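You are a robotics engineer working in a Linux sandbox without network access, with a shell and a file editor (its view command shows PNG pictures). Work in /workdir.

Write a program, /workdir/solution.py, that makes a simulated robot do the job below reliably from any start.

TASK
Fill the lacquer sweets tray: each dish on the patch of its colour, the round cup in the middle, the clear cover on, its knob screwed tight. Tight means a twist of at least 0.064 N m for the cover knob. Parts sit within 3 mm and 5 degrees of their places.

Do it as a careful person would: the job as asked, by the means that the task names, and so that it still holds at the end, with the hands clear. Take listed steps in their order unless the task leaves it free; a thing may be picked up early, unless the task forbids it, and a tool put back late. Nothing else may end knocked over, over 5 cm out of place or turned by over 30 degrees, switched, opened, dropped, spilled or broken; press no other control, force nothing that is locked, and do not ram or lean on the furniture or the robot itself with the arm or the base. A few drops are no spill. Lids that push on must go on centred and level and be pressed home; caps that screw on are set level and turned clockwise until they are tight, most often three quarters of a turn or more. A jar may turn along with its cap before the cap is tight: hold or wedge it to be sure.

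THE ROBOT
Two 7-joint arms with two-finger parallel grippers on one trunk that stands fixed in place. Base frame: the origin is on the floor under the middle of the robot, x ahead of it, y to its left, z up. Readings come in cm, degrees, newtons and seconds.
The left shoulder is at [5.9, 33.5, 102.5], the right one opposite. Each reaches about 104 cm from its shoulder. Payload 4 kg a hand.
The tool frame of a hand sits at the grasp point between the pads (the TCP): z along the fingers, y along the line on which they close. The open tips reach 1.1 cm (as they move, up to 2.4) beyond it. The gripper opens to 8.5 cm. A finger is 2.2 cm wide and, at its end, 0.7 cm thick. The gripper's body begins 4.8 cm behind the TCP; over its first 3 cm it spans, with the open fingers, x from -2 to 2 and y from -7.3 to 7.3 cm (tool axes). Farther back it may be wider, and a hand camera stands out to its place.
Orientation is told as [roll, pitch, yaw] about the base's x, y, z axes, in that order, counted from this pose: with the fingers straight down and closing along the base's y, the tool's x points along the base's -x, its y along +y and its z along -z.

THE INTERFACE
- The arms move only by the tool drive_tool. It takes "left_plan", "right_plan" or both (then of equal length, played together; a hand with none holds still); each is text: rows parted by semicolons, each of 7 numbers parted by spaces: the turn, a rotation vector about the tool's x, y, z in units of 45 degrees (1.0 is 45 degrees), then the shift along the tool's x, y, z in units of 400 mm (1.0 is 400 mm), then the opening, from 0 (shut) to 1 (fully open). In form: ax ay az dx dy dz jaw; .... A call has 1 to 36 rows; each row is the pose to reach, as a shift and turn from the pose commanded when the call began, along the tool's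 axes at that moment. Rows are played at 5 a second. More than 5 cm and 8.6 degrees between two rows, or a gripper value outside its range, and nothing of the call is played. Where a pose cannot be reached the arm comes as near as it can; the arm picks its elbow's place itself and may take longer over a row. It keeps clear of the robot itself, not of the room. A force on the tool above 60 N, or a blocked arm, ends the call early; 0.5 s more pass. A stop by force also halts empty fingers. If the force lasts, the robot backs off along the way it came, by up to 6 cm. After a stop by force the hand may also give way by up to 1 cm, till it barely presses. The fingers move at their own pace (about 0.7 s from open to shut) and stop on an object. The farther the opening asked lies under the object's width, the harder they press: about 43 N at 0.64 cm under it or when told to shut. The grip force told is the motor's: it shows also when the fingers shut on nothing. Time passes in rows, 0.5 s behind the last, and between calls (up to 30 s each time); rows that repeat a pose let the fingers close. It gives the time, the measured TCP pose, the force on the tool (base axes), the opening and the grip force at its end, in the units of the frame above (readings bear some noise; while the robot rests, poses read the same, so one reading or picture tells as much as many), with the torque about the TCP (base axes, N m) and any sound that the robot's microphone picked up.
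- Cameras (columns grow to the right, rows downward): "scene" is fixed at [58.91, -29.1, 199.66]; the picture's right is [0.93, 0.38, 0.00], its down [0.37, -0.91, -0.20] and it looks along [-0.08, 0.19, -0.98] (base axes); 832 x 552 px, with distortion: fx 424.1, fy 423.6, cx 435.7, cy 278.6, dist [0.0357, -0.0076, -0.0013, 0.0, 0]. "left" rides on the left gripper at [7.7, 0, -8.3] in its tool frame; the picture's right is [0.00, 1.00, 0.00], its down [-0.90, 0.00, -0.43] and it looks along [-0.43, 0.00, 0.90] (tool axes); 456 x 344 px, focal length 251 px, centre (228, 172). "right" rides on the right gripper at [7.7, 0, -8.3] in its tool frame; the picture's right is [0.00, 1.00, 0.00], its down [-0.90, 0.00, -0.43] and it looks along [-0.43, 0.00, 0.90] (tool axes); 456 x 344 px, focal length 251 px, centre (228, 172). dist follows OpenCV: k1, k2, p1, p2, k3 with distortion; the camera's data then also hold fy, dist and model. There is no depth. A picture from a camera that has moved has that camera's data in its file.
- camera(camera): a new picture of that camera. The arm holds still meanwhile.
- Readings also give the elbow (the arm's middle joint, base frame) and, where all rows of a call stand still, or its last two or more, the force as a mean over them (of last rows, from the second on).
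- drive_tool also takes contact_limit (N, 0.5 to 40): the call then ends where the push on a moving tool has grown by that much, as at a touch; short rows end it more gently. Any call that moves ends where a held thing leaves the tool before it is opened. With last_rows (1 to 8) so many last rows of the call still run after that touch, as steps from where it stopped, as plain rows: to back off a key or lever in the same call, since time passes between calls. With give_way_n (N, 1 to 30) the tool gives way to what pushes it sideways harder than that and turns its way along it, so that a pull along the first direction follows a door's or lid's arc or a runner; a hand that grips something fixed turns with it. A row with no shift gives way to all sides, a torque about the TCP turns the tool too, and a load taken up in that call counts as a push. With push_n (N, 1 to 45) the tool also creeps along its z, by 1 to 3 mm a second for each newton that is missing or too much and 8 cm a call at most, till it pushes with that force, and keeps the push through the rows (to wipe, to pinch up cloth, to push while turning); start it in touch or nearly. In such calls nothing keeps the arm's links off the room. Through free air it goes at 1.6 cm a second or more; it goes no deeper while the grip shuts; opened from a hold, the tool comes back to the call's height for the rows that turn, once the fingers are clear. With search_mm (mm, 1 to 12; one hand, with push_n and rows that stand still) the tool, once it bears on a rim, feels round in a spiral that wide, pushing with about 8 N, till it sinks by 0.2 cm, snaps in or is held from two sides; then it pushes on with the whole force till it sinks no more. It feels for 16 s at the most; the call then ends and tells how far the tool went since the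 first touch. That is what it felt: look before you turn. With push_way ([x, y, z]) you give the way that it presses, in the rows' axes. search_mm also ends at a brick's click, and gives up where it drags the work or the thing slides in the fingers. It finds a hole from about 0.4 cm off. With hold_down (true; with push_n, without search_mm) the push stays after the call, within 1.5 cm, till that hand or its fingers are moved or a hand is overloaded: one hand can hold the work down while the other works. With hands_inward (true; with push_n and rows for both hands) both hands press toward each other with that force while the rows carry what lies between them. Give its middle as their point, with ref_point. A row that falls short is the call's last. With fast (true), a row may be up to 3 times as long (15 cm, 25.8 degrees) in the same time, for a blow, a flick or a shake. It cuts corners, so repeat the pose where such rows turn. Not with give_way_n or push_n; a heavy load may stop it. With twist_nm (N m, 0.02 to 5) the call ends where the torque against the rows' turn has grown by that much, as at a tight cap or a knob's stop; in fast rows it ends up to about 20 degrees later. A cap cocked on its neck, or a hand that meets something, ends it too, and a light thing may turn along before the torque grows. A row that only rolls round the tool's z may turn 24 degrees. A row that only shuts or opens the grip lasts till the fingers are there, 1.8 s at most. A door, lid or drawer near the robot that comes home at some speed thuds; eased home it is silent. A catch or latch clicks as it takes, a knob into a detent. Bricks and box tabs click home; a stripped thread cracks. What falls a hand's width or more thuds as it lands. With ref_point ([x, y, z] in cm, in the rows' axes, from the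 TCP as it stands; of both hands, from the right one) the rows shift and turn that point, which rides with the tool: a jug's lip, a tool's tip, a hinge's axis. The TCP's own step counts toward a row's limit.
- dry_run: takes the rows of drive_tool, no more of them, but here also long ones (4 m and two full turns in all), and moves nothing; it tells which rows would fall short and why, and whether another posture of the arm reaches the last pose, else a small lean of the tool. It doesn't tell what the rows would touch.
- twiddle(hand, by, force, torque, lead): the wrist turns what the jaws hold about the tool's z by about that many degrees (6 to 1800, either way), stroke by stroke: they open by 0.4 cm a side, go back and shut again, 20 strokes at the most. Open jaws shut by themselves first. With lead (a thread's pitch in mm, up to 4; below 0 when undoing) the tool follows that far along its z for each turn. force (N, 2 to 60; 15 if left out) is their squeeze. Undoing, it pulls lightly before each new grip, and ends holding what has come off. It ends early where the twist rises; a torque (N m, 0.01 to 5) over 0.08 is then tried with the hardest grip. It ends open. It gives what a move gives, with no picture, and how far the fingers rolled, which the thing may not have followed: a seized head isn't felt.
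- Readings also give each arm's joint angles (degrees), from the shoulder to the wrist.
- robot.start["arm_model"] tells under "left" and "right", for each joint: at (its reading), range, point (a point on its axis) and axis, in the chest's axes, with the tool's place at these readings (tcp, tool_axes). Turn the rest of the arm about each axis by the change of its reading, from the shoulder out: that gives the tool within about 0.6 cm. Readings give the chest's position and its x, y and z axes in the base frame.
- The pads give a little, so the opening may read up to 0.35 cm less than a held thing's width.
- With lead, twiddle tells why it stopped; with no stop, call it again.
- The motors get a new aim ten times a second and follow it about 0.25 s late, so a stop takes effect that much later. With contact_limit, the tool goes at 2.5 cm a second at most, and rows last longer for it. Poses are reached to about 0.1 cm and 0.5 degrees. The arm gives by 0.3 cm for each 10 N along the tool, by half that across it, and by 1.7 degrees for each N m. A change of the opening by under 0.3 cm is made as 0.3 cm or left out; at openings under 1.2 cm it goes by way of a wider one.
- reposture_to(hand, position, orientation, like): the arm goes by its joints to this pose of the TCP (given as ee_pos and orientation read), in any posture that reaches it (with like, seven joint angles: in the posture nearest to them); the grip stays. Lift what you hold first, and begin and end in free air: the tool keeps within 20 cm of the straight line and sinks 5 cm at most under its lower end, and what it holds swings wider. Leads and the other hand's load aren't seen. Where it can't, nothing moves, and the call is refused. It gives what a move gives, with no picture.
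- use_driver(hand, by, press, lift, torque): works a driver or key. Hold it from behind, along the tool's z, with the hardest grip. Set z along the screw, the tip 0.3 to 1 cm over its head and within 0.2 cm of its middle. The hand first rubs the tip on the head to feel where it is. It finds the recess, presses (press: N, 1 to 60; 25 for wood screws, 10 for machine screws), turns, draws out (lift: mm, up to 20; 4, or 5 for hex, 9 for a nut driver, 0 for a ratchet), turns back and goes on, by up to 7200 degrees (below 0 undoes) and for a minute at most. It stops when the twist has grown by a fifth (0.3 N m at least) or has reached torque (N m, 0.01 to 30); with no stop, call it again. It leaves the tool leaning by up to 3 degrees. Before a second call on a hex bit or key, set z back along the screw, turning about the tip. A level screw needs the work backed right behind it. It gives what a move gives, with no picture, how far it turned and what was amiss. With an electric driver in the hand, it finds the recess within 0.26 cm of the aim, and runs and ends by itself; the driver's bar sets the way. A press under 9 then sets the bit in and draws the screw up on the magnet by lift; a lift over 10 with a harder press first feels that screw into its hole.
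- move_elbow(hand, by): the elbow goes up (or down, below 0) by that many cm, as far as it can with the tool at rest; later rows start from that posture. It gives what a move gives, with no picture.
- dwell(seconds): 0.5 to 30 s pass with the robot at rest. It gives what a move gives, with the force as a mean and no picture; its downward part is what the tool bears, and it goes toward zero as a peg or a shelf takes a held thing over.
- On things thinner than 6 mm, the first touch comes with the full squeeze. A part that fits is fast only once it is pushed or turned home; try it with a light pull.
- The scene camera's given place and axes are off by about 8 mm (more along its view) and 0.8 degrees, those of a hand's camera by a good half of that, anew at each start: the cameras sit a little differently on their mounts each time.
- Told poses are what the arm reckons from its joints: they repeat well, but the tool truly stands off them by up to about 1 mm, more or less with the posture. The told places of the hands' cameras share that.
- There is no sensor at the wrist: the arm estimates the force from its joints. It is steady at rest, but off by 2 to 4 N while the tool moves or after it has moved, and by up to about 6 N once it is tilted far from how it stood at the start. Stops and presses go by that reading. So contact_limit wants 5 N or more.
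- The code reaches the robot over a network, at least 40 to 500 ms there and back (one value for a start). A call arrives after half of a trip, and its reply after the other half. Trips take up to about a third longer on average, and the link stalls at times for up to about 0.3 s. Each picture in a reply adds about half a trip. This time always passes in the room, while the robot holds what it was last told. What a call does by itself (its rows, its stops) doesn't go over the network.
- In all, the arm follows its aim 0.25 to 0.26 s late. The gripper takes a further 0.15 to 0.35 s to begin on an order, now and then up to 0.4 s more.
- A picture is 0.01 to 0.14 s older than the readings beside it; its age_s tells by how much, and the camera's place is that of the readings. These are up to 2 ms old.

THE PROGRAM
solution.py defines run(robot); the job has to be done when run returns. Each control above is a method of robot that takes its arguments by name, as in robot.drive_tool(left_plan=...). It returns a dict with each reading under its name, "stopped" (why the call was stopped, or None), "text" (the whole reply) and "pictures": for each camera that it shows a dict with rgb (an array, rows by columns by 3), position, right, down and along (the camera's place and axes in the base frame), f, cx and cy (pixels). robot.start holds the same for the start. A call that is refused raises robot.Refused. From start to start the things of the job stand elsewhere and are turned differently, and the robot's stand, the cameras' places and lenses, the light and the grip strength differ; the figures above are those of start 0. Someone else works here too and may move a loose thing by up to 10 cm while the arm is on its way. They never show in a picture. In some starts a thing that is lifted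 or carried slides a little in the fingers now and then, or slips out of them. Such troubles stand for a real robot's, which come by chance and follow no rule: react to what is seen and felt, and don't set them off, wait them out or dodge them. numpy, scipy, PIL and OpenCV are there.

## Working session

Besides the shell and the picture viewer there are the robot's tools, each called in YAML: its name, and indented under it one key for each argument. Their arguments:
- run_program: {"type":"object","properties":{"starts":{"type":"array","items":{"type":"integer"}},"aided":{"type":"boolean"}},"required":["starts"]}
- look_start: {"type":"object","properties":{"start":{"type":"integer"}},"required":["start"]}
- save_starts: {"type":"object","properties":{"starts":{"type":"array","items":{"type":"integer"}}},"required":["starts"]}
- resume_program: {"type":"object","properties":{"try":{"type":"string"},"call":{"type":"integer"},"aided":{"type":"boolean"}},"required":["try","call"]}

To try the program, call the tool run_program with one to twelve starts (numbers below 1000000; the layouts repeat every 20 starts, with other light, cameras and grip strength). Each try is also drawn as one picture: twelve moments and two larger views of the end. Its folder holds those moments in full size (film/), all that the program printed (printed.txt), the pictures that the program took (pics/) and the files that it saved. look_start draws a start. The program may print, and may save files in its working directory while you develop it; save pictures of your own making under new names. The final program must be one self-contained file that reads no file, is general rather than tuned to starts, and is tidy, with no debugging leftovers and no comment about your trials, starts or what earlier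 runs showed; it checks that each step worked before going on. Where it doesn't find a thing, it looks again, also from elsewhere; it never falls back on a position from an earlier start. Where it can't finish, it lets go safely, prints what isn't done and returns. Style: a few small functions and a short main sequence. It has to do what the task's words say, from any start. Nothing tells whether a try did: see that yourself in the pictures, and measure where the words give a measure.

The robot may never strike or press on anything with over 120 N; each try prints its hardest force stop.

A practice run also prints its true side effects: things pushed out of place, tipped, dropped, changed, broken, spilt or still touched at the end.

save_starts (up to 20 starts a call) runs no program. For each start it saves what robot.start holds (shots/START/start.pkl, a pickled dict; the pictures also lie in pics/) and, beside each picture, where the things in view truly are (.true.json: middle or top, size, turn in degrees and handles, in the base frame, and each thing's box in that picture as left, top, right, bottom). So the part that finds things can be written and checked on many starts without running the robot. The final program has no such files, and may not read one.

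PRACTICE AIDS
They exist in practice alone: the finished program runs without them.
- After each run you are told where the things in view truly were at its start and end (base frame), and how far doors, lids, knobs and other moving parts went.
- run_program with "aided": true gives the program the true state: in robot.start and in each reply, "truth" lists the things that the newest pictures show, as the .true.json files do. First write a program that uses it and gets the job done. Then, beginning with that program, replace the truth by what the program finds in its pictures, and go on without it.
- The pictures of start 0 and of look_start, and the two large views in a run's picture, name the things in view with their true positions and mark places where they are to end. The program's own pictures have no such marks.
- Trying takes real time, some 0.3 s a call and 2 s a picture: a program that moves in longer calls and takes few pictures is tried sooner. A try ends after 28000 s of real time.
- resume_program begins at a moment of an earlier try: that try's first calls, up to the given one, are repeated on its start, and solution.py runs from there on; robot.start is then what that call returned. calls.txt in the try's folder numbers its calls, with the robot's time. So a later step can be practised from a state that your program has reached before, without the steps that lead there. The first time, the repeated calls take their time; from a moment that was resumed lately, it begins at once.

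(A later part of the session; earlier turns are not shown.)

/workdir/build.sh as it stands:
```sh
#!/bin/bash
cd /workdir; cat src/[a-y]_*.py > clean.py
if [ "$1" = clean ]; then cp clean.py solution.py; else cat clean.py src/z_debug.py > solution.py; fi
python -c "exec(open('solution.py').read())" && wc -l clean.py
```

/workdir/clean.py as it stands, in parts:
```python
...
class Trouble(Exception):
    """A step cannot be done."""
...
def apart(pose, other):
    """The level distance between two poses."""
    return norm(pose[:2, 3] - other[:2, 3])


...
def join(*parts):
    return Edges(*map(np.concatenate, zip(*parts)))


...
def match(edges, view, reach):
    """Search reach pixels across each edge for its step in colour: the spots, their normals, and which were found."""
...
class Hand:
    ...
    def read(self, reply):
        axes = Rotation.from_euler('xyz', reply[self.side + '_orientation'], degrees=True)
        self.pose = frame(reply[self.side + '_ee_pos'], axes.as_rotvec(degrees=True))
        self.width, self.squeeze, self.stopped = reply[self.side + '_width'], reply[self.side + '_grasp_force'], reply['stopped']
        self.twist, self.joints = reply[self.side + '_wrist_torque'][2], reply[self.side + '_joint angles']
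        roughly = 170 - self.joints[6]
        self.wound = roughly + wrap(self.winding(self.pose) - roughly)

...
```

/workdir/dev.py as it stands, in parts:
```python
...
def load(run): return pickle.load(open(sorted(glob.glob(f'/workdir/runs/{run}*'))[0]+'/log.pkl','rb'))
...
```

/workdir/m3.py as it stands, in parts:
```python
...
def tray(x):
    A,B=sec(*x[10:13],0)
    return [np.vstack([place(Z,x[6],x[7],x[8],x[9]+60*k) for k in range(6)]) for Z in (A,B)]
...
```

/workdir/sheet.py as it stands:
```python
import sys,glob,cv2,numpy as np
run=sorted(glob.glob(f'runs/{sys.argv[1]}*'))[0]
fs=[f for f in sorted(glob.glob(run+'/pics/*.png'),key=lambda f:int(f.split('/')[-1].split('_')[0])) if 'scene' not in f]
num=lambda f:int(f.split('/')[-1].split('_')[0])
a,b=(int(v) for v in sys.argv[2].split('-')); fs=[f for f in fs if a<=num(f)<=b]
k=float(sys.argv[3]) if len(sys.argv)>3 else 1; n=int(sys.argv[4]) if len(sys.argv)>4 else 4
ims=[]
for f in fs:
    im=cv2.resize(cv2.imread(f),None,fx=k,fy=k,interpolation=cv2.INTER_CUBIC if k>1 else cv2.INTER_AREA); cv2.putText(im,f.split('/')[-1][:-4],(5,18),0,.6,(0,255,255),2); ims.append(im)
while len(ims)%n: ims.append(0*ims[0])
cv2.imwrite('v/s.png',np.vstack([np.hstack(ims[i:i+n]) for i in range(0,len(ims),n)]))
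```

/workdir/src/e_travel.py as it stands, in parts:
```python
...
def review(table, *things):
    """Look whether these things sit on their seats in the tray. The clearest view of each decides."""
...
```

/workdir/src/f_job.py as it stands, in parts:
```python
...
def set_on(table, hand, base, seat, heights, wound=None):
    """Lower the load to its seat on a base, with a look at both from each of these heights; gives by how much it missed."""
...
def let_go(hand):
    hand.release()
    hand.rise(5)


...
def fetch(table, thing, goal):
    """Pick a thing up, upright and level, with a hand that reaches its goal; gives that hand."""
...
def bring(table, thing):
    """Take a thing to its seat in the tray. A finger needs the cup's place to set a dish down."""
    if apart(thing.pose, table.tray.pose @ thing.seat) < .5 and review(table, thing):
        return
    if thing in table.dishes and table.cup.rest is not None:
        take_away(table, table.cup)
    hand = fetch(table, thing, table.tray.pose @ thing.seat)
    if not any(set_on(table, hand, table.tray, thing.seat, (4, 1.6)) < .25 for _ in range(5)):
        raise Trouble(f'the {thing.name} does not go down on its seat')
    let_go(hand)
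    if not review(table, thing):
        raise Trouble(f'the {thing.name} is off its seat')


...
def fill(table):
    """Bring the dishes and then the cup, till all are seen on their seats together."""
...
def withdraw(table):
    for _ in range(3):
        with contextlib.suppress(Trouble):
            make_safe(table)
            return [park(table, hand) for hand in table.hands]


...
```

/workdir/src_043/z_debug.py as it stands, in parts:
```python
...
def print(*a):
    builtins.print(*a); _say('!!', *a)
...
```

```bash
cd /workdir && cat > t_in.py <<'E'
import glob,re,numpy as np
rows=[]
for f in sorted(glob.glob('runs/0[34][3489]_start*/debug.txt')):
    if '/034' in f or '/033' in f: continue
    L=open(f).read().split('\n')
    for i,l in enumerate(L):
        m=re.match(r'   < review True (pur|gre|pin|red|yel|blu)\((-?[\d.]+),(-?[\d.]+),.*y(-?[\d.]+) t[\d.]+\)$',l)
        if m and l.count('(')==1:
            j=max(k for k in range(i) if L[k].startswith('> set_on'))
            low=[float(x.split()[-1]) for x in L[j:i] if x.startswith('   < lower')]
            rows.append((float(m[2]),float(m[3]),f,j,i,m[1],low))
x=np.array([r[0] for r in rows]); print(len(x)); print(np.histogram(x,np.arange(-.3,.16,.03)))
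y=np.array([r[1] for r in rows]); print(y.std(),abs(y).max())
for r in sorted(rows)[:14]: print(r)
for r in sorted(rows)[:3]:
    L=open(r[2]).read().split('\n'); print(r[2]); print('\n'.join(l[:210] for l in L[r[3]:r[4]+1]))
E
python t_in.py
```

```text
210
(array([ 0,  0,  2,  6,  2,  1,  1, 13, 40, 60, 71, 14,  0,  0,  0]), array([-3.00000000e-01, -2.70000000e-01, -2.40000000e-01, -2.10000000e-01,
       -1.80000000e-01, -1.50000000e-01, -1.20000000e-01, -9.00000000e-02,
       -6.00000000e-02, -3.00000000e-02, -2.77555756e-16,  3.00000000e-02,
        6.00000000e-02,  9.00000000e-02,  1.20000000e-01,  1.50000000e-01]))
0.03761856539775319 0.1
(-0.22, 0.02, 'runs/044_start106/debug.txt', 381, 410, 'blu', [1.5673130363391152, 0.0020873194732189404])
(-0.22, 0.02, 'runs/044_start114/debug.txt', 276, 303, 'yel', [1.5914165369156876, -0.05036627795531956])
(-0.21, 0.0, 'runs/043_start59/debug.txt', 240, 268, 'red', [1.5362785850697094, 0.04669389513411204])
(-0.21, 0.01, 'runs/044_start118/debug.txt', 321, 348, 'blu', [1.5899178344632787, -0.039273566849985286])
(-0.2, -0.06, 'runs/043_start73/debug.txt', 125, 151, 'gre', [1.6022327862320083, -0.07205120055598968])
(-0.2, 0.03, 'runs/038_start53/debug.txt', 199, 226, 'pin', [1.5151149770031793, 0.022608105567030634])
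(-0.2, 0.05, 'runs/043_start57/debug.txt', 163, 190, 'pur', [1.5811264771512015, -0.028558964617985794])
(-0.19, 0.05, 'runs/043_start58/debug.txt', 380, 408, 'yel', [1.5747294283739137, -0.005316193215790577])
(-0.18, -0.05, 'runs/043_start64/debug.txt', 228, 254, 'red', [1.5373307920004322, -0.0440556600674995])
(-0.18, -0.0, 'runs/043_start68/debug.txt', 275, 302, 'blu', [1.5581994599428555, -0.011244269184942368])
(-0.15, -0.03, 'runs/039_start54/debug.txt', 164, 191, 'pur', [1.6045808329618296, -0.013172349871453548])
(-0.11, 0.04, 'runs/044_start106/debug.txt', 304, 332, 'red', [1.6034229817954895, -0.1277531110224004])
(-0.09, -0.05, 'runs/038_start47/debug.txt', 166, 192, 'gre', [1.6125054918996966, -0.03657863356538371])
(-0.09, -0.02, 'runs/044_start105/debug.txt', 149, 176, 'gre', [1.6201367534010132, -0.017996012291121133])
runs/044_start106/debug.txt
> set_on  left tray 
  188 t368.1 l n7 (63.46,45.49,99.58 y-109.3 t0.0) w239 j [-5, 41, 17, 56, -11, 84, -52] jaw 5.74 33.6 F[0.1, -0.6, -1.6] Tz 0.07   
  189 t372.7 l n20 (66.04,17.94,99.61 y176.0 t0.1) w190 j [14, 46, 1, 45, -1, 88, -10] jaw 5.74 34.4 F[1.8, 0.1, 0.5] Tz -0.03   
  190 t374.2 l n5 (66.05,17.97,99.52 y147.9 t0.1) w162 j [12, 47, -5, 45, 4, 88, 16] jaw 5.74 33.7 F[0.2, 0.1, -0.1] Tz 0.01   
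  191 t378.5 l n5 (66.05,17.95,90.31 y148.0 t0.4) w162 j [12, 49, -5, 58, 4, 73, 16] jaw 5.74 33.6 F[-0.6, -0.5, 1.5] Tz 0.0 {'contact_limit': 10}  
  192 LOOK left
     hold (0.04,0.04,-3.55 y-90.1 t0.3) -> (0.02,0.02,-3.56 y-90.0 t0.3) [0.   0.02 0.11]
     search tray0 (62.95,13.10,82.00 y177.9 t0.0) 0.86
> lower left 
  193 t379.5 l n1 (66.02,17.98,90.39 y148.0 t0.5) w162 j [12, 49, -5, 58, 4, 73, 16] jaw 5.74 33.7 F[-0.3, -1.2, 0.7] Tz 0.16   
  194 t381.7 l n8 (66.01,17.96,87.93 y148.0 t0.4) w162 j [12, 50, -5, 60, 4, 70, 16] jaw 5.74 33.9 F[-0.3, -1.8, 0.8] Tz 0.01 {'contact_limit': 6}  
   < lower 1.5673130363391152
  195 LOOK left
     hold (0.02,0.02,-3.56 y-90.0 t0.3) -> (0.02,0.02,-3.56 y-90.0 t0.3) [0.01 0.02 0.01]
     search tray0 (62.94,13.10,82.00 y178.0 t0.0) 0.76
> lower left 
  196 t382.7 l n1 (66.02,17.96,87.92 y148.0 t0.4) w162 j [12, 50, -5, 60, 4, 70, 16] jaw 5.74 34.0 F[-0.4, -1.8, 0.8] Tz -0.01   
  197 t387.1 l n18 (66.02,17.96,86.36 y148.0 t0.5) w162 j [12, 51, -5, 61, 4, 67, 16] jaw 5.74 34.4 F[1.5, -0.4, 1.5] Tz 0.03 {'contact_limit': 6} stopped in row 18 (left hand): the force on the tool changed by
   < lower 0.0020873194732189404
   < set_on 0.0020873194732189404
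> let_go left
  198 t388.3 l n1 (65.95,17.94,86.35 y147.8 t0.3) w162 j [12, 51, -5, 61, 4, 68, 16] jaw 6.8 0.1 F[-0.1, -1.9, 1.9] Tz -0.1   
  199 t389.5 l n3 (65.90,17.97,91.30 y147.7 t0.3) w162 j [12, 48, -5, 57, 4, 74, 16] jaw 6.8 0.0 F[0.4, -1.3, 0.4] Tz -0.02   
> review  blue dish
  200 t390.9 l n4 (65.87,17.92,97.70 y147.7 t0.2) w162 j [12, 46, -5, 49, 4, 85, 16] jaw 6.8 0.1 F[0.0, -0.1, 0.4] Tz 0.03   
  201 t392.7 l n6 (62.83,13.06,98.94 y142.7 t0.2) w162 j [17, 44, -6, 52, 4, 84, 16] jaw 6.8 0.2 F[1.3, 0.2, 0.5] Tz 0.11   
  202 LOOK left
     search tray0 (62.82,12.97,82.00 y177.7 t0.0) 0.98
     seated? blue dish (-0.22,0.02,0.00 y0.4 t0.0) 0.96
   < review True blu(-0.22,0.02,0.00 y0.4 t0.0)
runs/044_start114/debug.txt
> set_on  left tray 
  123 t234.5 l n2 (34.49,37.11,90.57 y-106.4 t0.1) w245 j [51, 18, 75, 128, -24, 49, -35] jaw 5.68 28.7 F[-0.1, 0.8, -1.8] Tz -0.01   
  124 t239.1 l n20 (47.86,12.99,90.56 y170.7 t0.0) w196 j [52, 33, 41, 96, -24, 60, 6] jaw 5.68 29.2 F[-0.1, 0.8, -1.1] Tz -0.04   
  125 t240.5 l n4 (47.86,13.03,90.55 y150.1 t0.1) w176 j [48, 32, 34, 96, -20, 58, 23] jaw 5.68 28.9 F[-0.9, 0.3, -3.0] Tz 0.05   
  126 LOOK left
     hold (-0.04,-0.01,-3.53 y-89.9 t0.1) -> (0.01,0.02,-3.59 y-90.1 t0.1) [-0.01  0.01 -0.2 ]
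     search tray0 (45.02,7.99,82.00 y0.2 t0.0) 0.84
> lower left 
  127 t241.6 l n1 (47.85,13.02,90.54 y150.2 t0.1) w176 j [48, 32, 35, 96, -20, 58, 23] jaw 5.68 28.6 F[-0.9, 0.3, -3.0] Tz 0.06   
  128 t244.0 l n9 (47.85,13.01,87.98 y150.2 t0.1) w176 j [47, 34, 33, 98, -22, 55, 24] jaw 5.68 28.8 F[-0.9, 0.9, -0.2] Tz 0.1 {'contact_limit': 6}  
   < lower 1.5914165369156876
  129 LOOK left
     hold (0.01,0.02,-3.59 y-90.1 t0.1) -> (0.00,0.02,-3.58 y-89.9 t0.1) [ 0.01 -0.01  0.18]
     search tray0 (45.02,8.01,82.00 y0.4 t0.0) 0.73
> lower left 
  130 t245.1 l n1 (47.88,12.96,88.02 y150.1 t0.1) w176 j [47, 34, 33, 98, -22, 55, 24] jaw 5.68 29.2 F[-0.8, 0.9, -0.2] Tz 0.09   
  131 t249.3 l n18 (47.93,12.95,86.33 y150.3 t0.4) w176 j [47, 35, 33, 100, -24, 52, 26] jaw 5.68 28.8 F[0.3, 0.8, 2.0] Tz 0.12 {'contact_limit': 6} stopped in row 18 (left hand): the force on the tool changed 
   < lower -0.05036627795531956
   < set_on 0.05036627795531956
> let_go left
  132 t250.5 l n1 (47.92,13.00,86.33 y150.3 t0.4) w176 j [47, 35, 33, 100, -24, 52, 26] jaw 6.73 0.1 F[0.9, 0.5, 1.0] Tz 0.11   
  133 t251.8 l n3 (47.85,12.97,91.34 y150.3 t0.5) w176 j [48, 31, 35, 96, -20, 59, 23] jaw 6.73 0.1 F[-0.1, -0.3, -2.0] Tz -0.04   
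> review  yellow dish
  134 t253.8 l n7 (45.07,7.99,99.01 y143.3 t0.3) w176 j [56, 26, 35, 87, -16, 72, 19] jaw 6.73 0.0 F[-1.4, 1.7, -1.0] Tz 0.03   
  135 LOOK left
     search tray0 (45.01,7.97,82.00 y0.2 t0.0) 0.99
     seated? yellow dish (-0.22,0.02,0.00 y-0.0 t0.0) 1.00
   < review True yel(-0.22,0.02,0.00 y-0.0 t0.0)
runs/043_start59/debug.txt
> set_on  left tray 
  105 t241.8 l n2 (62.67,30.85,90.56 y8.8 t0.1) w11 j [-1, 42, -6, 72, 4, 67, 166] jaw 5.68 28.0 F[0.6, 1.1, -0.4] Tz -0.12   
  106 t246.7 l n20 (58.20,13.70,90.46 y72.1 t0.1) w92 j [25, 40, 10, 75, -7, 66, 93] jaw 5.68 28.3 F[-1.6, 0.4, 0.5] Tz 0.06   
  107 t251.5 l n20 (58.25,13.67,90.53 y-139.6 t0.1) w240 j [44, 46, 46, 76, -33, 72, -37] jaw 5.68 28.4 F[0.2, 0.6, 1.0] Tz 0.09   
  108 t253.9 l n8 (58.23,13.69,90.58 y-88.1 t0.2) w292 j [49, 50, 58, 76, -42, 76, -82] jaw 5.68 27.7 F[0.2, -0.8, 0.0] Tz 0.17   
  109 LOOK left
     hold (0.03,-0.01,-3.56 y90.1 t0.0) -> (-0.06,-0.00,-3.53 y90.1 t0.0) [-0.02 -0.01  0.05]
     search tray0 (52.47,13.49,82.00 y2.3 t0.0) 0.86
> lower left 
  110 t255.5 l n1 (58.23,13.69,90.56 y-87.7 t0.2) w292 j [49, 50, 58, 76, -42, 76, -83] jaw 5.68 28.0 F[0.5, -0.7, -0.8] Tz 0.09   
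  111 t258.2 l n9 (58.18,13.64,87.87 y-87.7 t0.1) w292 j [48, 51, 57, 78, -43, 73, -82] jaw 5.68 28.3 F[1.2, -1.2, 2.7] Tz 0.19 {'contact_limit': 6}  
   < lower 1.5362785850697094
  112 LOOK left
     hold (-0.06,-0.00,-3.53 y90.1 t0.0) -> (-0.06,0.00,-3.53 y90.0 t0.0) [-0.03 -0.   -0.09]
     search tray0 (52.46,13.52,82.00 y2.3 t0.0) 0.70
> lower left 
  113 t259.8 l n1 (58.20,13.64,87.92 y-87.7 t0.2) w292 j [48, 51, 57, 78, -43, 73, -82] jaw 5.68 28.4 F[1.1, -1.3, 2.6] Tz 0.18   
  114 t264.1 l n18 (58.22,13.71,86.38 y-87.7 t0.3) w292 j [49, 53, 57, 79, -44, 72, -81] jaw 5.68 28.0 F[-0.3, 1.1, 0.9] Tz 0.11 {'contact_limit': 6} stopped in row 18 (left hand): the force on the tool changed
   < lower 0.04669389513411204
   < set_on 0.04669389513411204
> let_go left
  115 t265.7 l n1 (58.22,13.71,86.38 y-87.7 t0.3) w292 j [49, 53, 57, 79, -44, 72, -81] jaw 6.72 0.0 F[0.2, 1.4, 1.2] Tz 0.08   
  116 t267.2 l n3 (58.25,13.72,91.35 y-87.7 t0.3) w292 j [49, 49, 58, 75, -41, 78, -84] jaw 6.72 0.0 F[0.9, 0.3, 0.9] Tz 0.02   
> review  red dish
  117 t269.4 l n7 (52.40,13.56,98.94 y-90.4 t0.3) w292 j [57, 39, 63, 80, -35, 82, -84] jaw 6.72 0.0 F[0.7, 0.6, 0.4] Tz 0.03   
  118 LOOK left
     search tray0 (52.31,13.47,82.00 y2.5 t0.0) 0.97
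     seated? red dish (-0.21,0.00,0.00 y0.2 t0.0) 0.98
   < review True red(-0.21,0.00,0.00 y0.2 t0.0)
```

```bash
cd /workdir && ls start0 start0/pics; python - <<'E'
import cv2
im=cv2.imread('start0/pics/000_scene.png'); print(im.shape)
cv2.imwrite('v/s.png',cv2.resize(im[170:400,380:720],None,fx=4,fy=4,interpolation=cv2.INTER_CUBIC))
E
cat shots/0/pics/000_scene.true.json | python -c "
import json,sys
d=json.load(sys.stdin); print(type(d), d.keys() if isinstance(d,dict) else len(d)); print(set(k for t in (d if isinstance(d,list) else d['things']) for k in t))"
```

```text
start0:
pics

start0/pics:
000_left.json
000_left.png
000_right.json
000_right.png
000_scene.json
000_scene.png
(552, 832, 3)
<class 'dict'> dict_keys(['time_s', 'things'])
{'centre', 'name', 'yaw', 'box', 'tilt', 'size', 'foot_top_z'}
```

View /workdir/v/s.png

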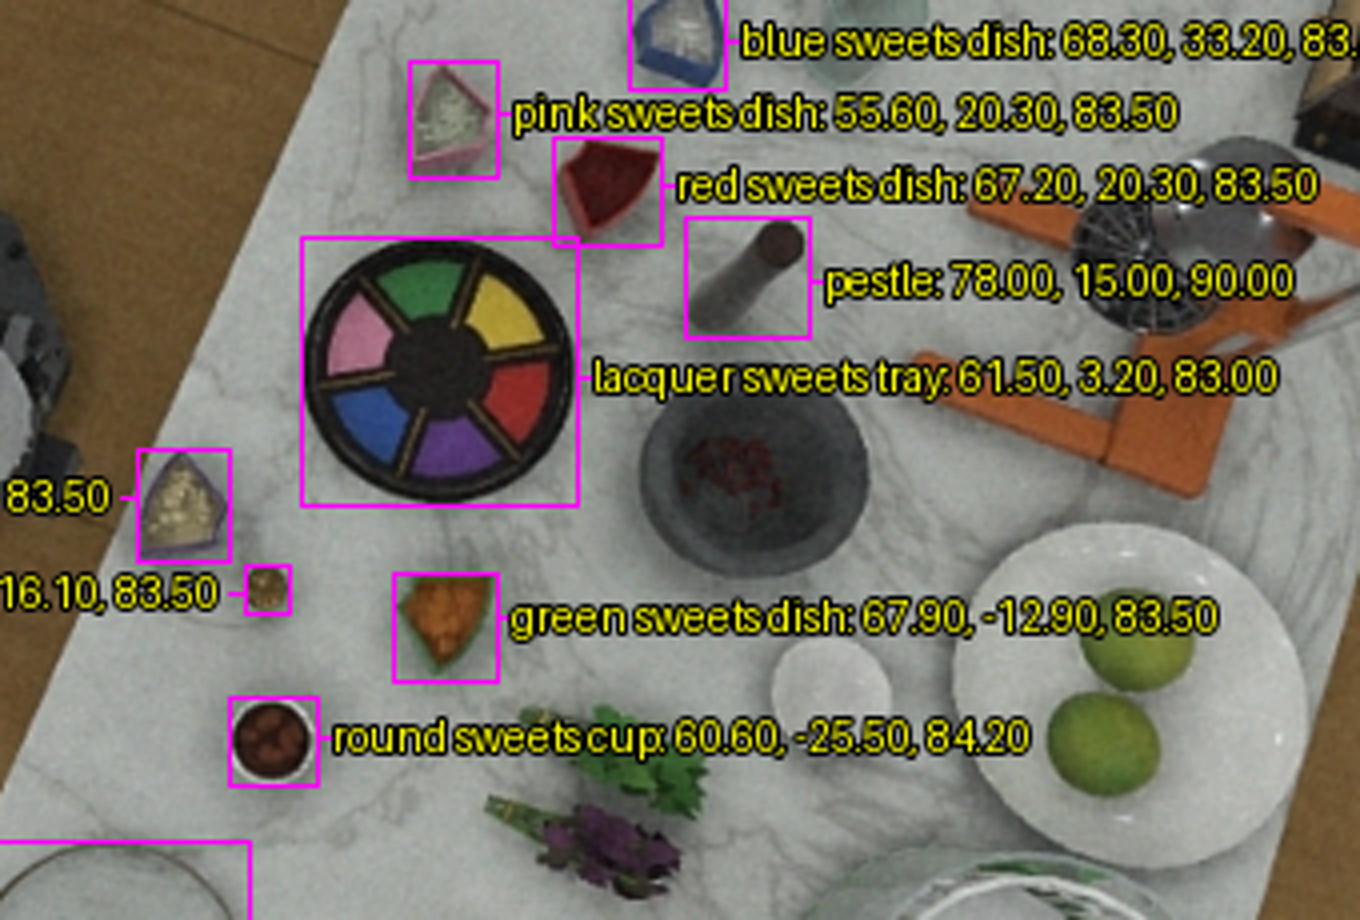

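```bash
cd /workdir && python - <<'E'
f='src/f_job.py'; s=open(f).read()
old='''    hand = fetch(table, thing, table.tray.pose @ thing.seat)
    if not any(set_on(table, hand, table.tray, thing.seat, (4, 1.6)) < .25 for _ in range(5)):
        raise Trouble(f'the {thing.name} does not go down on its seat')
    let_go(hand)
    if not review(table, thing):
        raise Trouble(f'the {thing.name} is off its seat')
'''
new='''    for _ in range(2):      # a dish that ends over half its tolerance out is set once more
        hand = fetch(table, thing, table.tray.pose @ thing.seat)
        if not any(set_on(table, hand, table.tray, thing.seat, (4, 1.6)) < .25 for _ in range(5)):
            raise Trouble(f'the {thing.name} does not go down on its seat')
        let_go(hand)
        if not review(table, thing):
            raise Trouble(f'the {thing.name} is off its seat')
        if thing not in table.dishes or apart(thing.rest, thing.seat) < .15:
            break
'''
assert old in s
open(f,'w').write(s.replace(old,new))
E
grep -n -m1 -A6 "> bring" runs/044_start106/debug.txt | cut -c1-120; grep -n -B4 -m1 "> bring" runs/044_start106/debug.txt | cut -c1-120;  grep -n LOOK runs/044_start106/debug.txt | sed -n 14,22p
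cat > b14.py <<'E'
def body(table, robot):
    try: fill(table)
    except Trouble as t: print('FAILED', t)
    withdraw(table)
E
```

```text
150:> bring  purple dish
151-> pick  left purple dish
152-  59 t137.2 l n20 (51.46,-4.72,88.48 y16.1 t0.3) w56 j [25, 50, -31, 66, 25, 70, 109] jaw 6.65 0.0 F[0.2, -0.3, 0.9]
153-  60 t138.8 l n5 (51.44,-4.75,88.45 y45.2 t0.1) w85 j [28, 48, -24, 67, 19, 69, 83] jaw 6.65 0.0 F[0.7, -1.8, -1.4] 
154-  61 LOOK left
155-     search purple dish0 (51.57,-4.87,82.00 y135.0 t0.0) 1.00
156-  62 t139.8 l n1 (51.52,-4.82,88.38 y45.1 t0.1) w85 j [28, 49, -24, 66, 19, 69, 83] jaw 6.65 0.1 F[1.6, -0.8, 1.0] T
146-  56 t129.2 r n13 (39.99,-44.03,107.97 y-32.0 t0.3) w15 j [-21, 7, -3, 93, 0, 80, 166] jaw 8.51 0.0 F[-1.2, 1.6, 1.1
147-  57 t132.4 l n13 (44.94,22.00,105.99 y3.9 t0.2) w20 j [-16, 18, -42, 88, 12, 79, 148] jaw 8.51 0.0 F[0.7, -1.6, 0.2
148-  58 LOOK left
149-     search knob0 (60.43,-8.98,82.00 y0.0 t0.0) 1.00
150:> bring  purple dish
53:  31 LOOK right
59:  34 LOOK right
62:  37 LOOK right
119:  39 LOOK left
123:  41 LOOK left
126:  43 LOOK left
129:  45 LOOK left
132:  47 LOOK left
136:  50 LOOK left
```

```bash
cd /workdir && python mkresume.py 044_start106 61 b14.py && sed -i 's/apart(thing.rest, thing.seat) < .15:/apart(thing.rest, thing.seat) < 0:/' solution.py && grep -c "thing.seat) < 0:" solution.py
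```

```text
1149 clean.py
1
```

resume_program:
  try: "044_start106"
  call: 58

```text
start 106: the program ran to its end; ended at 1629 s after 500 calls; force stops 0; side effects: none; picture: runs/045_start106/film.png
truly, at the start (base frame, cm): lacquer sweets tray middle [62.9, 13.1, 83.0], turned 88.0 degrees; red sweets dish middle [66.6, 32.5, 83.5], turned -22.0 degrees; yellow sweets dish middle [51.7, 41.1, 83.5], turned -50.0 degrees; green sweets dish middle [68.6, -3.2, 83.5], turned 5.0 degrees; pink sweets dish middle [52.5, 30.3, 83.5], turned 168.0 degrees; blue sweets dish middle [63.6, 45.4, 83.5], turned 71.0 degrees; purple sweets dish middle [51.7, -4.9, 83.5], turned 45.0 degrees; round sweets cup middle [65.5, -15.5, 84.2], turned -90.0 degrees; clear tray cover middle [58.4, -32.3, 85.0], turned -23.0 degrees; cover knob middle [60.5, -8.8, 83.5], turned 68.0 degrees; pestle middle [78.0, 25.0, 90.0], turned -90.0 degrees
truly, at the end (base frame, cm): lacquer sweets tray middle [62.9, 13.1, 83.0], turned 88.0 degrees; red sweets dish middle [66.6, 32.5, 83.5], turned -22.0 degrees; yellow sweets dish middle [51.7, 41.1, 83.5], turned -50.0 degrees; green sweets dish middle [61.5, 0.3, 84.9], turned -158.0 degrees; pink sweets dish middle [52.5, 30.3, 83.5], turned 168.0 degrees; blue sweets dish middle [63.6, 45.4, 83.5], turned 71.0 degrees; purple sweets dish middle [60.4, 18.1, 84.3], turned 28.0 degrees; round sweets cup middle [65.5, -15.5, 84.2], turned -90.0 degrees; clear tray cover middle [58.4, -32.3, 85.0], turned -23.0 degrees; cover knob middle [60.5, -8.8, 83.5], turned 68.0 degrees
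truly, parts that move: citrus press ram slides from 0 (shut) to 70 (open) mm: 0 at the start, 0 to 0 on the way, 0 at the end
Trouble: the green dish slipped out of the fingers
Trouble: the fingers did not get round the green dish
Trouble: the fingers did not get round the green dish
Trouble: the fingers did not get round the green dish
Trouble: the fingers did not get round the green dish
Trouble: the fingers did not get round the green dish
Trouble: the fingers did not get round the green dish
FAILED gave up on the green dish
```

```bash
cd /workdir && grep "< review\|!!\|> find" runs/045*/debug.txt | cut -c1-330; ./build.sh
```

```text
   < review True pur(-0.05,-0.02,0.00 y-0.5 t0.0)
   < review True pur(-0.07,-0.04,0.00 y-0.3 t0.0)
!! Trouble: the green dish slipped out of the fingers
> find  green dish
> find  green dish
!! Trouble: the fingers did not get round the green dish
> find  green dish
> find  green dish
!! Trouble: the fingers did not get round the green dish
> find  green dish
!! Trouble: the fingers did not get round the green dish
> find  green dish
!! Trouble: the fingers did not get round the green dish
> find  green dish
> find  green dish
> find  green dish
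> find  green dish
!! Trouble: the fingers did not get round the green dish
> find  green dish
!! Trouble: the fingers did not get round the green dish
!! FAILED gave up on the green dish
1149 clean.py
```

```bash
cd /workdir && n=$(grep -n "slipped" runs/045*/debug.txt | head -1 | cut -d: -f1); sed -n "$((n-12)),$((n+95))p" runs/045*/debug.txt | cut -c1-215; grep -n "" runs/045*/calls.txt | sed -n 1,3p
```

```text
     search green dish0 (52.94,-2.12,82.00 y94.9 t0.0) 0.97
     search green dish90 (52.91,-2.13,82.00 y125.1 t0.0) 0.33
     search green dish-90 (53.96,-2.20,82.00 y-107.6 t0.0) 0.17
     search green dish180 (49.55,-4.27,82.00 y124.6 t0.0) 0.30
  60 t235.5 l n1 (52.84,-2.11,88.38 y4.8 t0.3) w42 j [22, 49, -31, 68, 25, 70, 122] jaw 6.8 0.1 F[1.9, -1.2, 0.4] Tz -0.07   
  61 t238.1 l n10 (52.90,-2.06,85.50 y4.8 t0.3) w42 j [22, 51, -31, 70, 26, 66, 122] jaw 6.8 0.1 F[2.1, -0.1, 1.0] Tz -0.06 {'contact_limit': 7}  
  62 t240.1 l n1 (52.89,-2.09,85.64 y4.8 t0.2) w42 j [22, 51, -30, 70, 26, 66, 121] jaw 5.74 41.3 F[0.8, 0.2, 2.3] Tz -0.08   
  63 t241.1 l n1 (52.88,-2.10,86.96 y4.9 t0.2) w42 j [22, 50, -31, 69, 25, 67, 122] jaw 5.74 41.2 F[0.5, 0.8, -0.2] Tz -0.06   
> set_on  left tray 
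  64 t242.1 l n2 (52.84,-2.08,89.68 y4.8 t0.2) w42 j [22, 48, -32, 67, 25, 71, 122] jaw 5.74 41.7 F[0.6, 0.9, -0.9] Tz -0.05   
  65 t246.7 l n20 (52.79,-2.12,89.64 y135.4 t0.0) w172 j [36, 44, -1, 68, 1, 68, 7] jaw 5.74 40.9 F[1.4, -0.4, 0.9] Tz -0.09   
  66 t250.2 l n15 (65.58,7.96,90.36 y-152.3 t0.2) w231 j [29, 54, 17, 48, -14, 80, -44] jaw 4.6 0.1 F[0.8, -0.4, 0.3] Tz -0.02  stopped in row 15 (left hand): the held thing left the tool; the commanded pose is now 
!! Trouble: the green dish slipped out of the fingers
> make_safe 
  67 t251.4 l n3 (65.58,8.02,95.33 y-152.4 t0.1) w230 j [28, 52, 17, 42, -13, 87, -45] jaw 4.6 0.0 F[-0.5, 0.4, 0.5] Tz -0.13   
> find  green dish
  68 t253.0 l n5 (65.56,7.95,98.96 y-152.4 t0.1) w231 j [27, 52, 17, 35, -13, 94, -46] jaw 4.6 0.1 F[0.6, -1.6, -0.6] Tz 0.03   
  69 LOOK left
     search green dish0 (67.14,7.64,82.80 y-61.3 t0.0) 0.28
     search green dish90 (66.76,8.48,82.80 y33.3 t0.0) 0.22
     search green dish-90 (67.58,6.96,82.80 y-48.0 t0.0) 0.28
     search green dish180 (65.93,9.59,82.80 y-81.9 t0.0) 0.09
  70 t257.1 l n6 (64.52,8.45,104.04 y-152.4 t0.1) w230 j [27, 51, 17, 29, -13, 101, -46] jaw 4.6 0.1 F[1.0, -0.3, 0.8] Tz 0.06   
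  71 LOOK left
     search green dish0 (66.57,9.81,82.80 y-52.1 t0.0) 0.29
     search green dish90 (65.69,8.33,82.80 y-160.3 t0.0) 0.33
     search green dish-90 (65.69,8.33,82.80 y-160.3 t0.0) 0.33
     search green dish180 (65.90,6.49,82.80 y-92.2 t0.0) 0.27
  72 t264.8 l n20 (65.54,7.94,99.94 y-32.3 t0.2) w351 j [32, 53, 33, 34, -26, 97, -161] jaw 4.6 0.2 F[0.3, -0.7, 0.4] Tz -0.03   
  73 t265.5 l n1 (65.62,8.01,100.05 y-32.5 t0.2) w350 j [31, 53, 33, 34, -26, 97, -161] jaw 4.6 0.1 F[-0.3, 0.0, 0.3] Tz 0.02   
  74 LOOK left
     search green dish0 (65.45,10.10,82.80 y-47.9 t0.0) 0.24
     search green dish90 (64.69,6.85,82.80 y-122.6 t0.0) 0.25
     search green dish-90 (66.68,7.21,82.80 y-41.2 t0.0) 0.22
     search green dish180 (65.17,6.71,82.80 y-92.5 t0.0) 0.34
  75 t272.7 l n20 (65.55,8.06,99.96 y-166.3 t0.1) w217 j [26, 52, 15, 33, -12, 95, -32] jaw 4.6 0.0 F[0.4, -1.0, 0.5] Tz 0.01   
  76 t276.1 l n14 (65.56,8.00,100.06 y97.5 t0.1) w120 j [22, 52, -1, 32, 1, 95, 60] jaw 4.6 0.2 F[0.5, -0.5, 0.0] Tz -0.12   
  77 LOOK left
     search green dish0 (66.53,6.08,82.00 y177.6 t0.0) 0.35
     search green dish90 (61.50,0.20,82.00 y8.0 t0.0) 0.57
     search green dish-90 (61.50,0.20,82.00 y8.0 t0.0) 0.57
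     search green dish180 (65.24,8.92,82.80 y-82.2 t0.0) 0.30
  78 t283.1 l n20 (44.99,22.06,106.05 y46.9 t0.2) w63 j [7, 14, -11, 88, 3, 78, 115] jaw 4.6 0.0 F[0.0, 0.2, -0.3] Tz -0.02   
  79 t285.1 l n7 (44.99,21.96,106.02 y3.9 t0.1) w20 j [4, 14, -15, 88, 4, 78, 157] jaw 4.6 0.0 F[-0.1, 0.4, 0.5] Tz -0.13   
  80 LOOK left
     search green dish0 (61.35,-0.46,82.00 y18.8 t0.0) 0.33
     search green dish90 (61.01,-0.10,82.00 y2.9 t0.0) 0.57
     search green dish-90 (62.05,-0.56,82.00 y-90.4 t0.0) 0.31
     search green dish180 (60.71,0.18,82.00 y-138.9 t0.0) 0.46
  81 t292.6 l n17 (51.95,25.03,106.05 y90.0 t0.2) w100 j [11, 22, 2, 77, -1, 82, 81] jaw 4.6 0.1 F[0.6, 0.2, -0.1] Tz -0.03   
  82 LOOK left
     search green dish0 (61.50,0.20,82.00 y8.0 t0.0) 0.00
     search green dish90 (61.50,0.20,82.00 y8.0 t0.0) 0.00
     search green dish-90 (61.50,0.20,82.00 y8.0 t0.0) 0.00
     search green dish180 (61.50,0.20,82.00 y8.0 t0.0) 0.00
  83 t299.2 l n16 (57.94,25.01,105.93 y171.1 t0.0) w180 j [20, 31, 21, 64, -10, 87, 8] jaw 4.6 0.1 F[-0.2, -1.6, 0.2] Tz 0.03   
  84 LOOK left
     search green dish0 (61.13,8.75,82.00 y2.4 t0.0) 0.13
     search green dish90 (61.34,-0.05,82.00 y-1.9 t0.0) 0.44
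     search green dish-90 (61.10,0.81,82.00 y17.8 t0.0) 0.22
     search green dish180 (65.33,6.85,82.80 y-89.0 t0.0) 0.51
  85 t306.6 l n16 (52.08,45.02,106.01 y163.9 t0.1) w150 j [-1, 24, 22, 75, -9, 83, 39] jaw 4.6 0.0 F[1.0, -0.1, 0.4] Tz -0.01   
  86 LOOK left
     search green dish0 (61.50,0.20,82.00 y8.0 t0.0) 0.00
     search green dish90 (61.50,0.20,82.00 y8.0 t0.0) 0.00
     search green dish-90 (61.50,0.20,82.00 y8.0 t0.0) 0.00
     search green dish180 (61.50,0.20,82.00 y8.0 t0.0) 0.00
  87 t314.1 l n20 (39.97,43.94,106.01 y62.0 t0.2) w45 j [-7, 7, 13, 97, -2, 76, 138] jaw 4.6 0.0 F[1.9, 0.1, 0.7] Tz -0.02   
  88 t315.6 l n5 (40.03,44.00,106.02 y32.3 t0.2) w15 j [-9, 7, 10, 97, -1, 77, 167] jaw 4.6 0.1 F[1.2, 0.2, 0.3] Tz 0.06   
  89 LOOK left
     search green dish0 (61.50,0.20,82.00 y8.0 t0.0) 0.00
     search green dish90 (61.50,0.20,82.00 y8.0 t0.0) 0.00
     search green dish-90 (61.50,0.20,82.00 y8.0 t0.0) 0.00
     search green dish180 (79.51,61.07,82.00 y-8.3 t0.0) 0.09
  90 t322.5 l n18 (32.02,7.94,106.01 y-23.9 t0.1) w20 j [29, 8, -17, 95, 2, 77, 158] jaw 4.6 0.0 F[1.3, -0.1, 1.3] Tz 0.05   
  91 LOOK left
     search green dish0 (62.55,0.09,82.00 y-96.1 t0.0) 0.39
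     search green dish90 (61.02,-0.11,81.89 y6.1 t0.9) 0.66
     search green dish-90 (61.03,-0.01,82.00 y-168.6 t0.0) 0.62
     search green dish180 (64.25,-2.56,82.00 y93.3 t0.0) 0.31
  92 t330.1 l n18 (40.00,43.98,107.98 y32.5 t0.1) w15 j [-6, 6, 14, 94, -2, 80, 168] jaw 4.6 0.0 F[-0.7, -0.3, 0.5] Tz -0.03   
  93 t333.4 r n13 (45.04,-21.95,105.98 y-3.5 t0.2) w20 j [3, 14, -16, 88, 4, 78, 157] jaw 6.8 0.1 F[-0.4, 1.2, -1.1] Tz 0.07   
  94 LOOK right
     search green dish0 (62.07,1.25,82.00 y168.8 t0.0) 0.41
     search green dish90 (62.03,3.79,82.00 y59.2 t0.0) 0.35
     search green dish-90 (61.10,0.12,82.00 y12.1 t0.0) 0.62
     search green dish180 (62.20,0.32,82.00 y95.9 t0.0) 0.27
  95 t340.5 r n17 (51.99,-25.00,106.04 y-89.6 t0.2) w100 j [10, 22, 1, 76, 0, 82, 81] jaw 6.8 0.1 F[0.7, 0.3, -0.3] Tz 0.05   
  96 LOOK right
     search green dish0 (77.15,-28.11,82.00 y19.9 t0.0) 0.10
     search green dish90 (77.42,-28.25,82.00 y-169.6 t0.0) 0.30
     search green dish-90 (77.84,-28.29,82.00 y-166.9 t0.0) 0.32
     search green dish180 (79.04,-28.17,82.00 y-99.7 t0.0) 0.57
  97 t347.2 r n16 (58.00,-25.04,106.00 y-170.9 t0.2) w180 j [19, 31, 20, 64, -10, 87, 8] jaw 6.8 0.1 F[-0.4, -0.3, 0.8] Tz 0.08   
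  98 LOOK right
     search green dish0 (61.10,-1.71,84.54 y164.8 t5.9) 0.63
     search green dish90 (59.26,0.60,82.00 y91.4 t0.0) 0.48
     search green dish-90 (60.69,0.22,82.00 y11.8 t0.0) 0.50
     search green dish180 (60.53,-0.67,84.95 y-102.1 t3.7) 0.72
  99 t354.4 r n16 (51.96,-45.06,106.05 y-164.1 t0.2) w150 j [-1, 23, 22, 76, -9, 83, 38] jaw 6.8 0.1 F[0.3, -0.2, -0.1] Tz 0.06   
  100 LOOK right
     search green dish0 (60.53,-0.67,82.00 y-102.1 t0.0) 0.00
     search green dish90 (60.53,-0.67,82.00 y-102.1 t0.0) 0.00
     search green dish-90 (60.53,-0.67,82.00 y-102.1 t0.0) 0.00
     search green dish180 (60.53,-0.67,82.00 y-102.1 t0.0) 0.00
  101 t361.8 r n20 (39.91,-43.97,106.07 y-67.7 t0.3) w51 j [-7, 6, 13, 97, -1, 76, 132] jaw 6.8 0.1 F[0.2, 0.0, 0.8] Tz 0.22   
  102 t363.6 r n6 (39.95,-44.01,105.98 y-32.1 t0.1) w15 j [-10, 7, 9, 97, -1, 77, 167] jaw 6.8 0.0 F[-0.9, -0.1, 1.5] Tz 0.11   
  103 LOOK right
1:1 0.1 s camera
2:2 0.2 s camera
3:3 6.5 s drive_tool
```

```bash
cd /workdir && ls runs/045*/pics | head -60 | tr '\n' ' '
```

```text
076_left.json 076_left.png 080_left.json 080_left.png 088_left.json 088_left.png 092_left.json 092_left.png 099_left.json 099_left.png 101_left.json 101_left.png 109_left.json 109_left.png 112_left.json 112_left.png 119_left.json 119_left.png 125_right.json 125_right.png 133_right.json 133_right.png 145_left.json 145_left.png 156_left.json 156_left.png 158_left.json 158_left.png 162_left.json 162_left.png 165_left.json 165_left.png 169_left.json 169_left.png 171_left.json 171_left.png 174_left.json 174_left.png 176_left.json 176_left.png 180_left.json 180_left.png 182_left.json 182_left.png 186_right.json 186_right.png 188_right.json 188_right.png 190_right.json 190_right.png 193_right.json 193_right.png 196_right.json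 196_right.png 198_right.json 198_right.png 203_left.json 203_left.png 205_left.json 205_left.png 
```

```bash
cd /workdir && rm -f v/s.png; python sheet.py 045 156-215 0.75 4; n=$(grep -n "slipped" runs/045*/debug.txt | head -1 | cut -d: -f1); sed -n "$((n+95)),$((n+200))p" runs/045*/debug.txt | cut -c1-175
```

```text
  103 LOOK right
     search green dish0 (72.45,-28.58,82.00 y16.0 t0.0) 0.03
     search green dish90 (80.32,-27.77,82.00 y80.8 t0.0) 0.71
     search green dish-90 (80.32,-27.77,82.00 y80.8 t0.0) 0.21
     search green dish180 (80.66,-26.80,82.00 y-99.1 t0.0) 0.61
  104 t370.9 r n18 (32.02,-8.02,106.00 y24.2 t0.2) w20 j [28, 8, -18, 96, 3, 77, 157] jaw 6.8 0.1 F[-0.2, -0.2, 0.3] Tz 0.11   
  105 LOOK right
     search green dish0 (64.02,4.92,82.00 y40.6 t0.0) 0.37
     search green dish90 (59.65,-0.21,82.48 y9.8 t6.3) 0.68
     search green dish-90 (59.65,-0.21,82.48 y9.8 t6.3) 0.68
     search green dish180 (61.14,0.23,82.00 y-165.6 t0.0) 0.36
> bring  green dish
> pick  left green dish
  106 t378.8 r n18 (40.01,-44.01,108.02 y-32.0 t0.3) w15 j [-7, 6, 12, 93, -1, 81, 168] jaw 6.8 0.1 F[0.0, 0.4, 0.3] Tz 0.08   
  107 t383.4 l n20 (58.62,3.61,92.81 y-11.7 t0.4) w18 j [27, 46, -5, 59, 3, 75, 161] jaw 7.9 0.1 F[0.1, -0.9, 0.2] Tz -0.03   
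  108 t384.8 l n4 (60.58,-0.61,91.29 y-12.2 t0.1) w19 j [30, 52, -5, 49, 4, 79, 159] jaw 7.9 0.0 F[1.6, -0.6, 0.6] Tz 0.01   
  109 LOOK left
     search green dish0 (58.44,0.80,82.00 y23.1 t0.0) 0.24
     search green dish90 (60.56,-0.14,82.00 y-172.5 t0.0) 0.40
     search green dish-90 (60.56,-0.14,82.00 y-172.5 t0.0) 0.40
     search green dish180 (60.50,-0.35,82.00 y-173.4 t0.0) 0.32
> find  green dish
  110 t388.4 l n7 (60.52,-0.60,99.03 y-12.2 t0.1) w19 j [30, 51, -6, 38, 4, 92, 159] jaw 7.9 0.0 F[0.5, -0.1, 1.2] Tz -0.07   
  111 LOOK left
     search green dish0 (58.71,0.78,82.00 y27.3 t0.0) 0.24
     search green dish90 (60.53,-0.12,82.00 y-172.6 t0.0) 0.45
     search green dish-90 (60.53,-0.12,82.00 y-172.6 t0.0) 0.45
     search green dish180 (60.41,-0.34,82.00 y-172.6 t0.0) 0.40
  112 t392.4 l n6 (59.95,-0.28,104.05 y-12.2 t0.2) w20 j [30, 51, -6, 29, 5, 100, 159] jaw 7.9 0.1 F[0.6, -1.6, 0.3] Tz -0.02   
  113 LOOK left
     search green dish0 (59.64,0.77,82.00 y33.9 t0.0) 0.11
     search green dish90 (60.26,-0.22,82.00 y6.8 t0.0) 0.53
     search green dish-90 (60.26,-0.22,82.00 y6.8 t0.0) 0.53
     search green dish180 (60.46,-0.40,82.00 y-173.4 t0.0) 0.39
  114 t399.9 l n20 (60.25,-0.26,99.98 y108.2 t0.2) w140 j [36, 50, 17, 38, -13, 93, 46] jaw 7.9 0.2 F[1.5, -1.0, 1.0] Tz 0.04   
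  115 t400.6 l n1 (60.26,-0.24,100.01 y108.1 t0.2) w140 j [36, 50, 17, 38, -13, 93, 46] jaw 7.9 0.1 F[1.8, -1.2, 0.6] Tz -0.02   
  116 LOOK left
     search green dish0 (66.02,5.32,82.00 y57.3 t0.0) 0.31
     search green dish90 (61.48,0.21,82.00 y-171.7 t0.0) 0.44
     search green dish-90 (60.64,0.08,82.00 y10.4 t0.0) 0.51
     search green dish180 (60.54,0.25,82.00 y9.8 t0.0) 0.09
  117 t407.6 l n20 (60.24,-0.26,99.94 y-131.9 t0.1) w260 j [42, 52, 36, 39, -28, 95, -68] jaw 7.9 0.0 F[-0.7, -0.5, 1.0] Tz 0.07   
  118 LOOK left
     search green dish0 (66.22,5.84,82.00 y57.6 t0.0) 0.27
     search green dish90 (61.67,0.05,82.00 y-172.4 t0.0) 0.42
     search green dish-90 (60.90,0.02,82.00 y5.1 t0.0) 0.53
     search green dish180 (60.44,0.71,82.00 y-100.0 t0.0) 0.32
  119 t414.7 l n20 (45.05,22.03,106.07 y-168.7 t0.1) w207 j [45, 15, 38, 89, -9, 79, -17] jaw 7.9 0.1 F[-0.2, -0.2, 0.1] Tz -0.06   
  120 t419.4 l n20 (45.01,22.06,106.04 y41.5 t0.1) w57 j [26, 13, 13, 89, -3, 78, 126] jaw 7.9 0.0 F[0.1, -0.6, 1.3] Tz 0.01   
  121 t421.2 l n6 (45.03,21.97,106.04 y4.0 t0.1) w20 j [21, 13, 6, 88, -1, 78, 162] jaw 7.9 0.0 F[0.3, -0.8, 0.9] Tz -0.05   
  122 LOOK left
     search green dish0 (61.20,-0.59,82.00 y0.1 t0.0) 0.39
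     search green dish90 (61.00,-0.14,82.00 y2.7 t0.0) 0.55
     search green dish-90 (60.96,-0.12,82.26 y5.5 t6.1) 0.64
     search green dish180 (60.73,0.11,82.00 y-139.2 t0.0) 0.48
  123 t428.5 l n17 (52.04,25.00,106.03 y89.8 t0.1) w100 j [27, 23, 27, 77, -10, 83, 90] jaw 7.9 0.1 F[0.0, 0.6, 0.3] Tz -0.12   
  124 LOOK left
     search green dish0 (60.96,-0.12,82.00 y5.5 t0.0) 0.00
     search green dish90 (60.96,-0.12,82.00 y5.5 t0.0) 0.00
     search green dish-90 (60.96,-0.12,82.00 y5.5 t0.0) 0.00
     search green dish180 (60.96,-0.12,82.00 y5.5 t0.0) 0.00
  125 t434.9 l n16 (57.96,25.00,105.99 y171.2 t0.1) w180 j [32, 34, 46, 64, -24, 91, 18] jaw 7.9 0.0 F[-0.2, -1.3, 1.8] Tz -0.03   
  126 LOOK left
     search green dish0 (60.85,-0.18,82.00 y6.0 t0.0) 0.07
     search green dish90 (61.36,-0.02,82.00 y-0.7 t0.0) 0.46
     search green dish-90 (61.16,0.70,82.00 y17.3 t0.0) 0.23
     search green dish180 (62.05,0.80,85.33 y67.5 t2.0) 0.56
  127 t441.8 l n16 (52.05,45.02,106.03 y164.1 t0.2) w150 j [13, 27, 46, 76, -19, 85, 47] jaw 7.9 0.0 F[-0.9, -0.9, -0.8] Tz -0.06   
  128 LOOK left
     search green dish0 (60.96,-0.12,82.00 y5.5 t0.0) 0.00
     search green dish90 (60.96,-0.12,82.00 y5.5 t0.0) 0.00
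     search green dish-90 (60.96,-0.12,82.00 y5.5 t0.0) 0.00
     search green dish180 (60.96,-0.12,82.00 y5.5 t0.0) 0.00
  129 t449.1 l n20 (40.01,44.06,106.00 y62.0 t0.1) w45 j [12, 7, 35, 97, -4, 77, 142] jaw 7.9 0.2 F[-0.8, -0.2, 0.7] Tz 0.02   
  130 t450.7 l n5 (40.01,44.02,106.03 y32.0 t0.1) w15 j [9, 7, 31, 97, -4, 77, 171] jaw 7.9 0.1 F[0.4, -0.8, 0.4] Tz 0.0   
  131 LOOK left
     search green dish0 (60.96,-0.12,82.00 y5.5 t0.0) 0.00
     search green dish90 (60.96,-0.12,82.00 y5.5 t0.0) 0.00
     search green dish-90 (60.96,-0.12,82.00 y5.5 t0.0) 0.00
     search green dish180 (79.74,55.35,82.00 y23.5 t0.0) 0.07
  132 t457.6 l n18 (32.07,8.03,105.94 y-23.9 t0.3) w20 j [44, 8, 0, 96, 0, 77, 160] jaw 7.9 0.0 F[0.0, -1.3, 1.1] Tz -0.04   
  133 LOOK left
     search green dish0 (63.31,4.27,82.80 y-2.1 t0.0) 0.48
     search green dish90 (60.95,-0.04,82.00 y9.2 t0.0) 0.59
     search green dish-90 (61.04,-0.07,82.00 y-168.5 t0.0) 0.64
     search green dish180 (65.34,6.83,82.80 y-90.8 t0.0) 0.28
  134 t465.4 l n18 (39.98,44.07,108.07 y32.3 t0.2) w15 j [13, 6, 35, 94, -4, 80, 171] jaw 7.9 0.0 F[-0.2, -0.3, 1.3] Tz -0.06   
  135 t468.6 r n13 (45.10,-21.95,106.01 y-3.7 t0.2) w20 j [12, 14, -4, 88, 1, 78, 160] jaw 6.8 0.1 F[-0.2, -1.7, -0.6] Tz 0.14   
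  136 LOOK right
     search green dish0 (61.99,0.46,82.00 y116.0 t0.0) 0.37
     search green dish90 (61.01,0.12,82.00 y-172.4 t0.0) 0.55
     search green dish-90 (63.31,4.21,82.00 y95.4 t0.0) 0.23
     search green dish180 (60.66,0.90,82.00 y-144.4 t0.0) 0.31
  137 t476.1 r n17 (51.99,-25.04,105.94 y-89.6 t0.3) w100 j [20, 22, 16, 77, -6, 82, 86] jaw 6.8 0.0 F[-1.0, -0.4, 0.2] Tz 0.18   
  138 LOOK right
     search green dish0 (77.46,-28.16,82.00 y19.8 t0.0) 0.10
     search green dish90 (78.23,-28.32,82.00 y-165.3 t0.0) 0.35
     search green dish-90 (79.19,-26.36,82.00 y-100.6 t0.0) 0.35
     search green dish180 (79.05,-28.15,82.00 y-99.9 t0.0) 0.57
  139 t482.9 r n16 (58.01,-25.04,106.00 y-170.9 t0.2) w180 j [26, 32, 33, 64, -17, 88, 13] jaw 6.8 0.2 F[0.0, -0.3, 0.8] Tz 0.13   
  140 LOOK right
     search green dish0 (61.05,-1.71,84.55 y165.3 t5.6) 0.65
     search green dish90 (60.50,0.11,82.20 y-175.2 t2.4) 0.64
     search green dish-90 (60.55,0.13,82.00 y15.3 t0.0) 0.47
     search green dish180 (59.98,1.56,82.00 y-106.8 t0.0) 0.70
  141 t489.8 r n16 (52.01,-44.95,106.04 y-163.9 t0.2) w150 j [8, 25, 36, 76, -14, 84, 43] jaw 6.8 0.1 F[-0.3, 0.4, 0.1] Tz 0.18   
```

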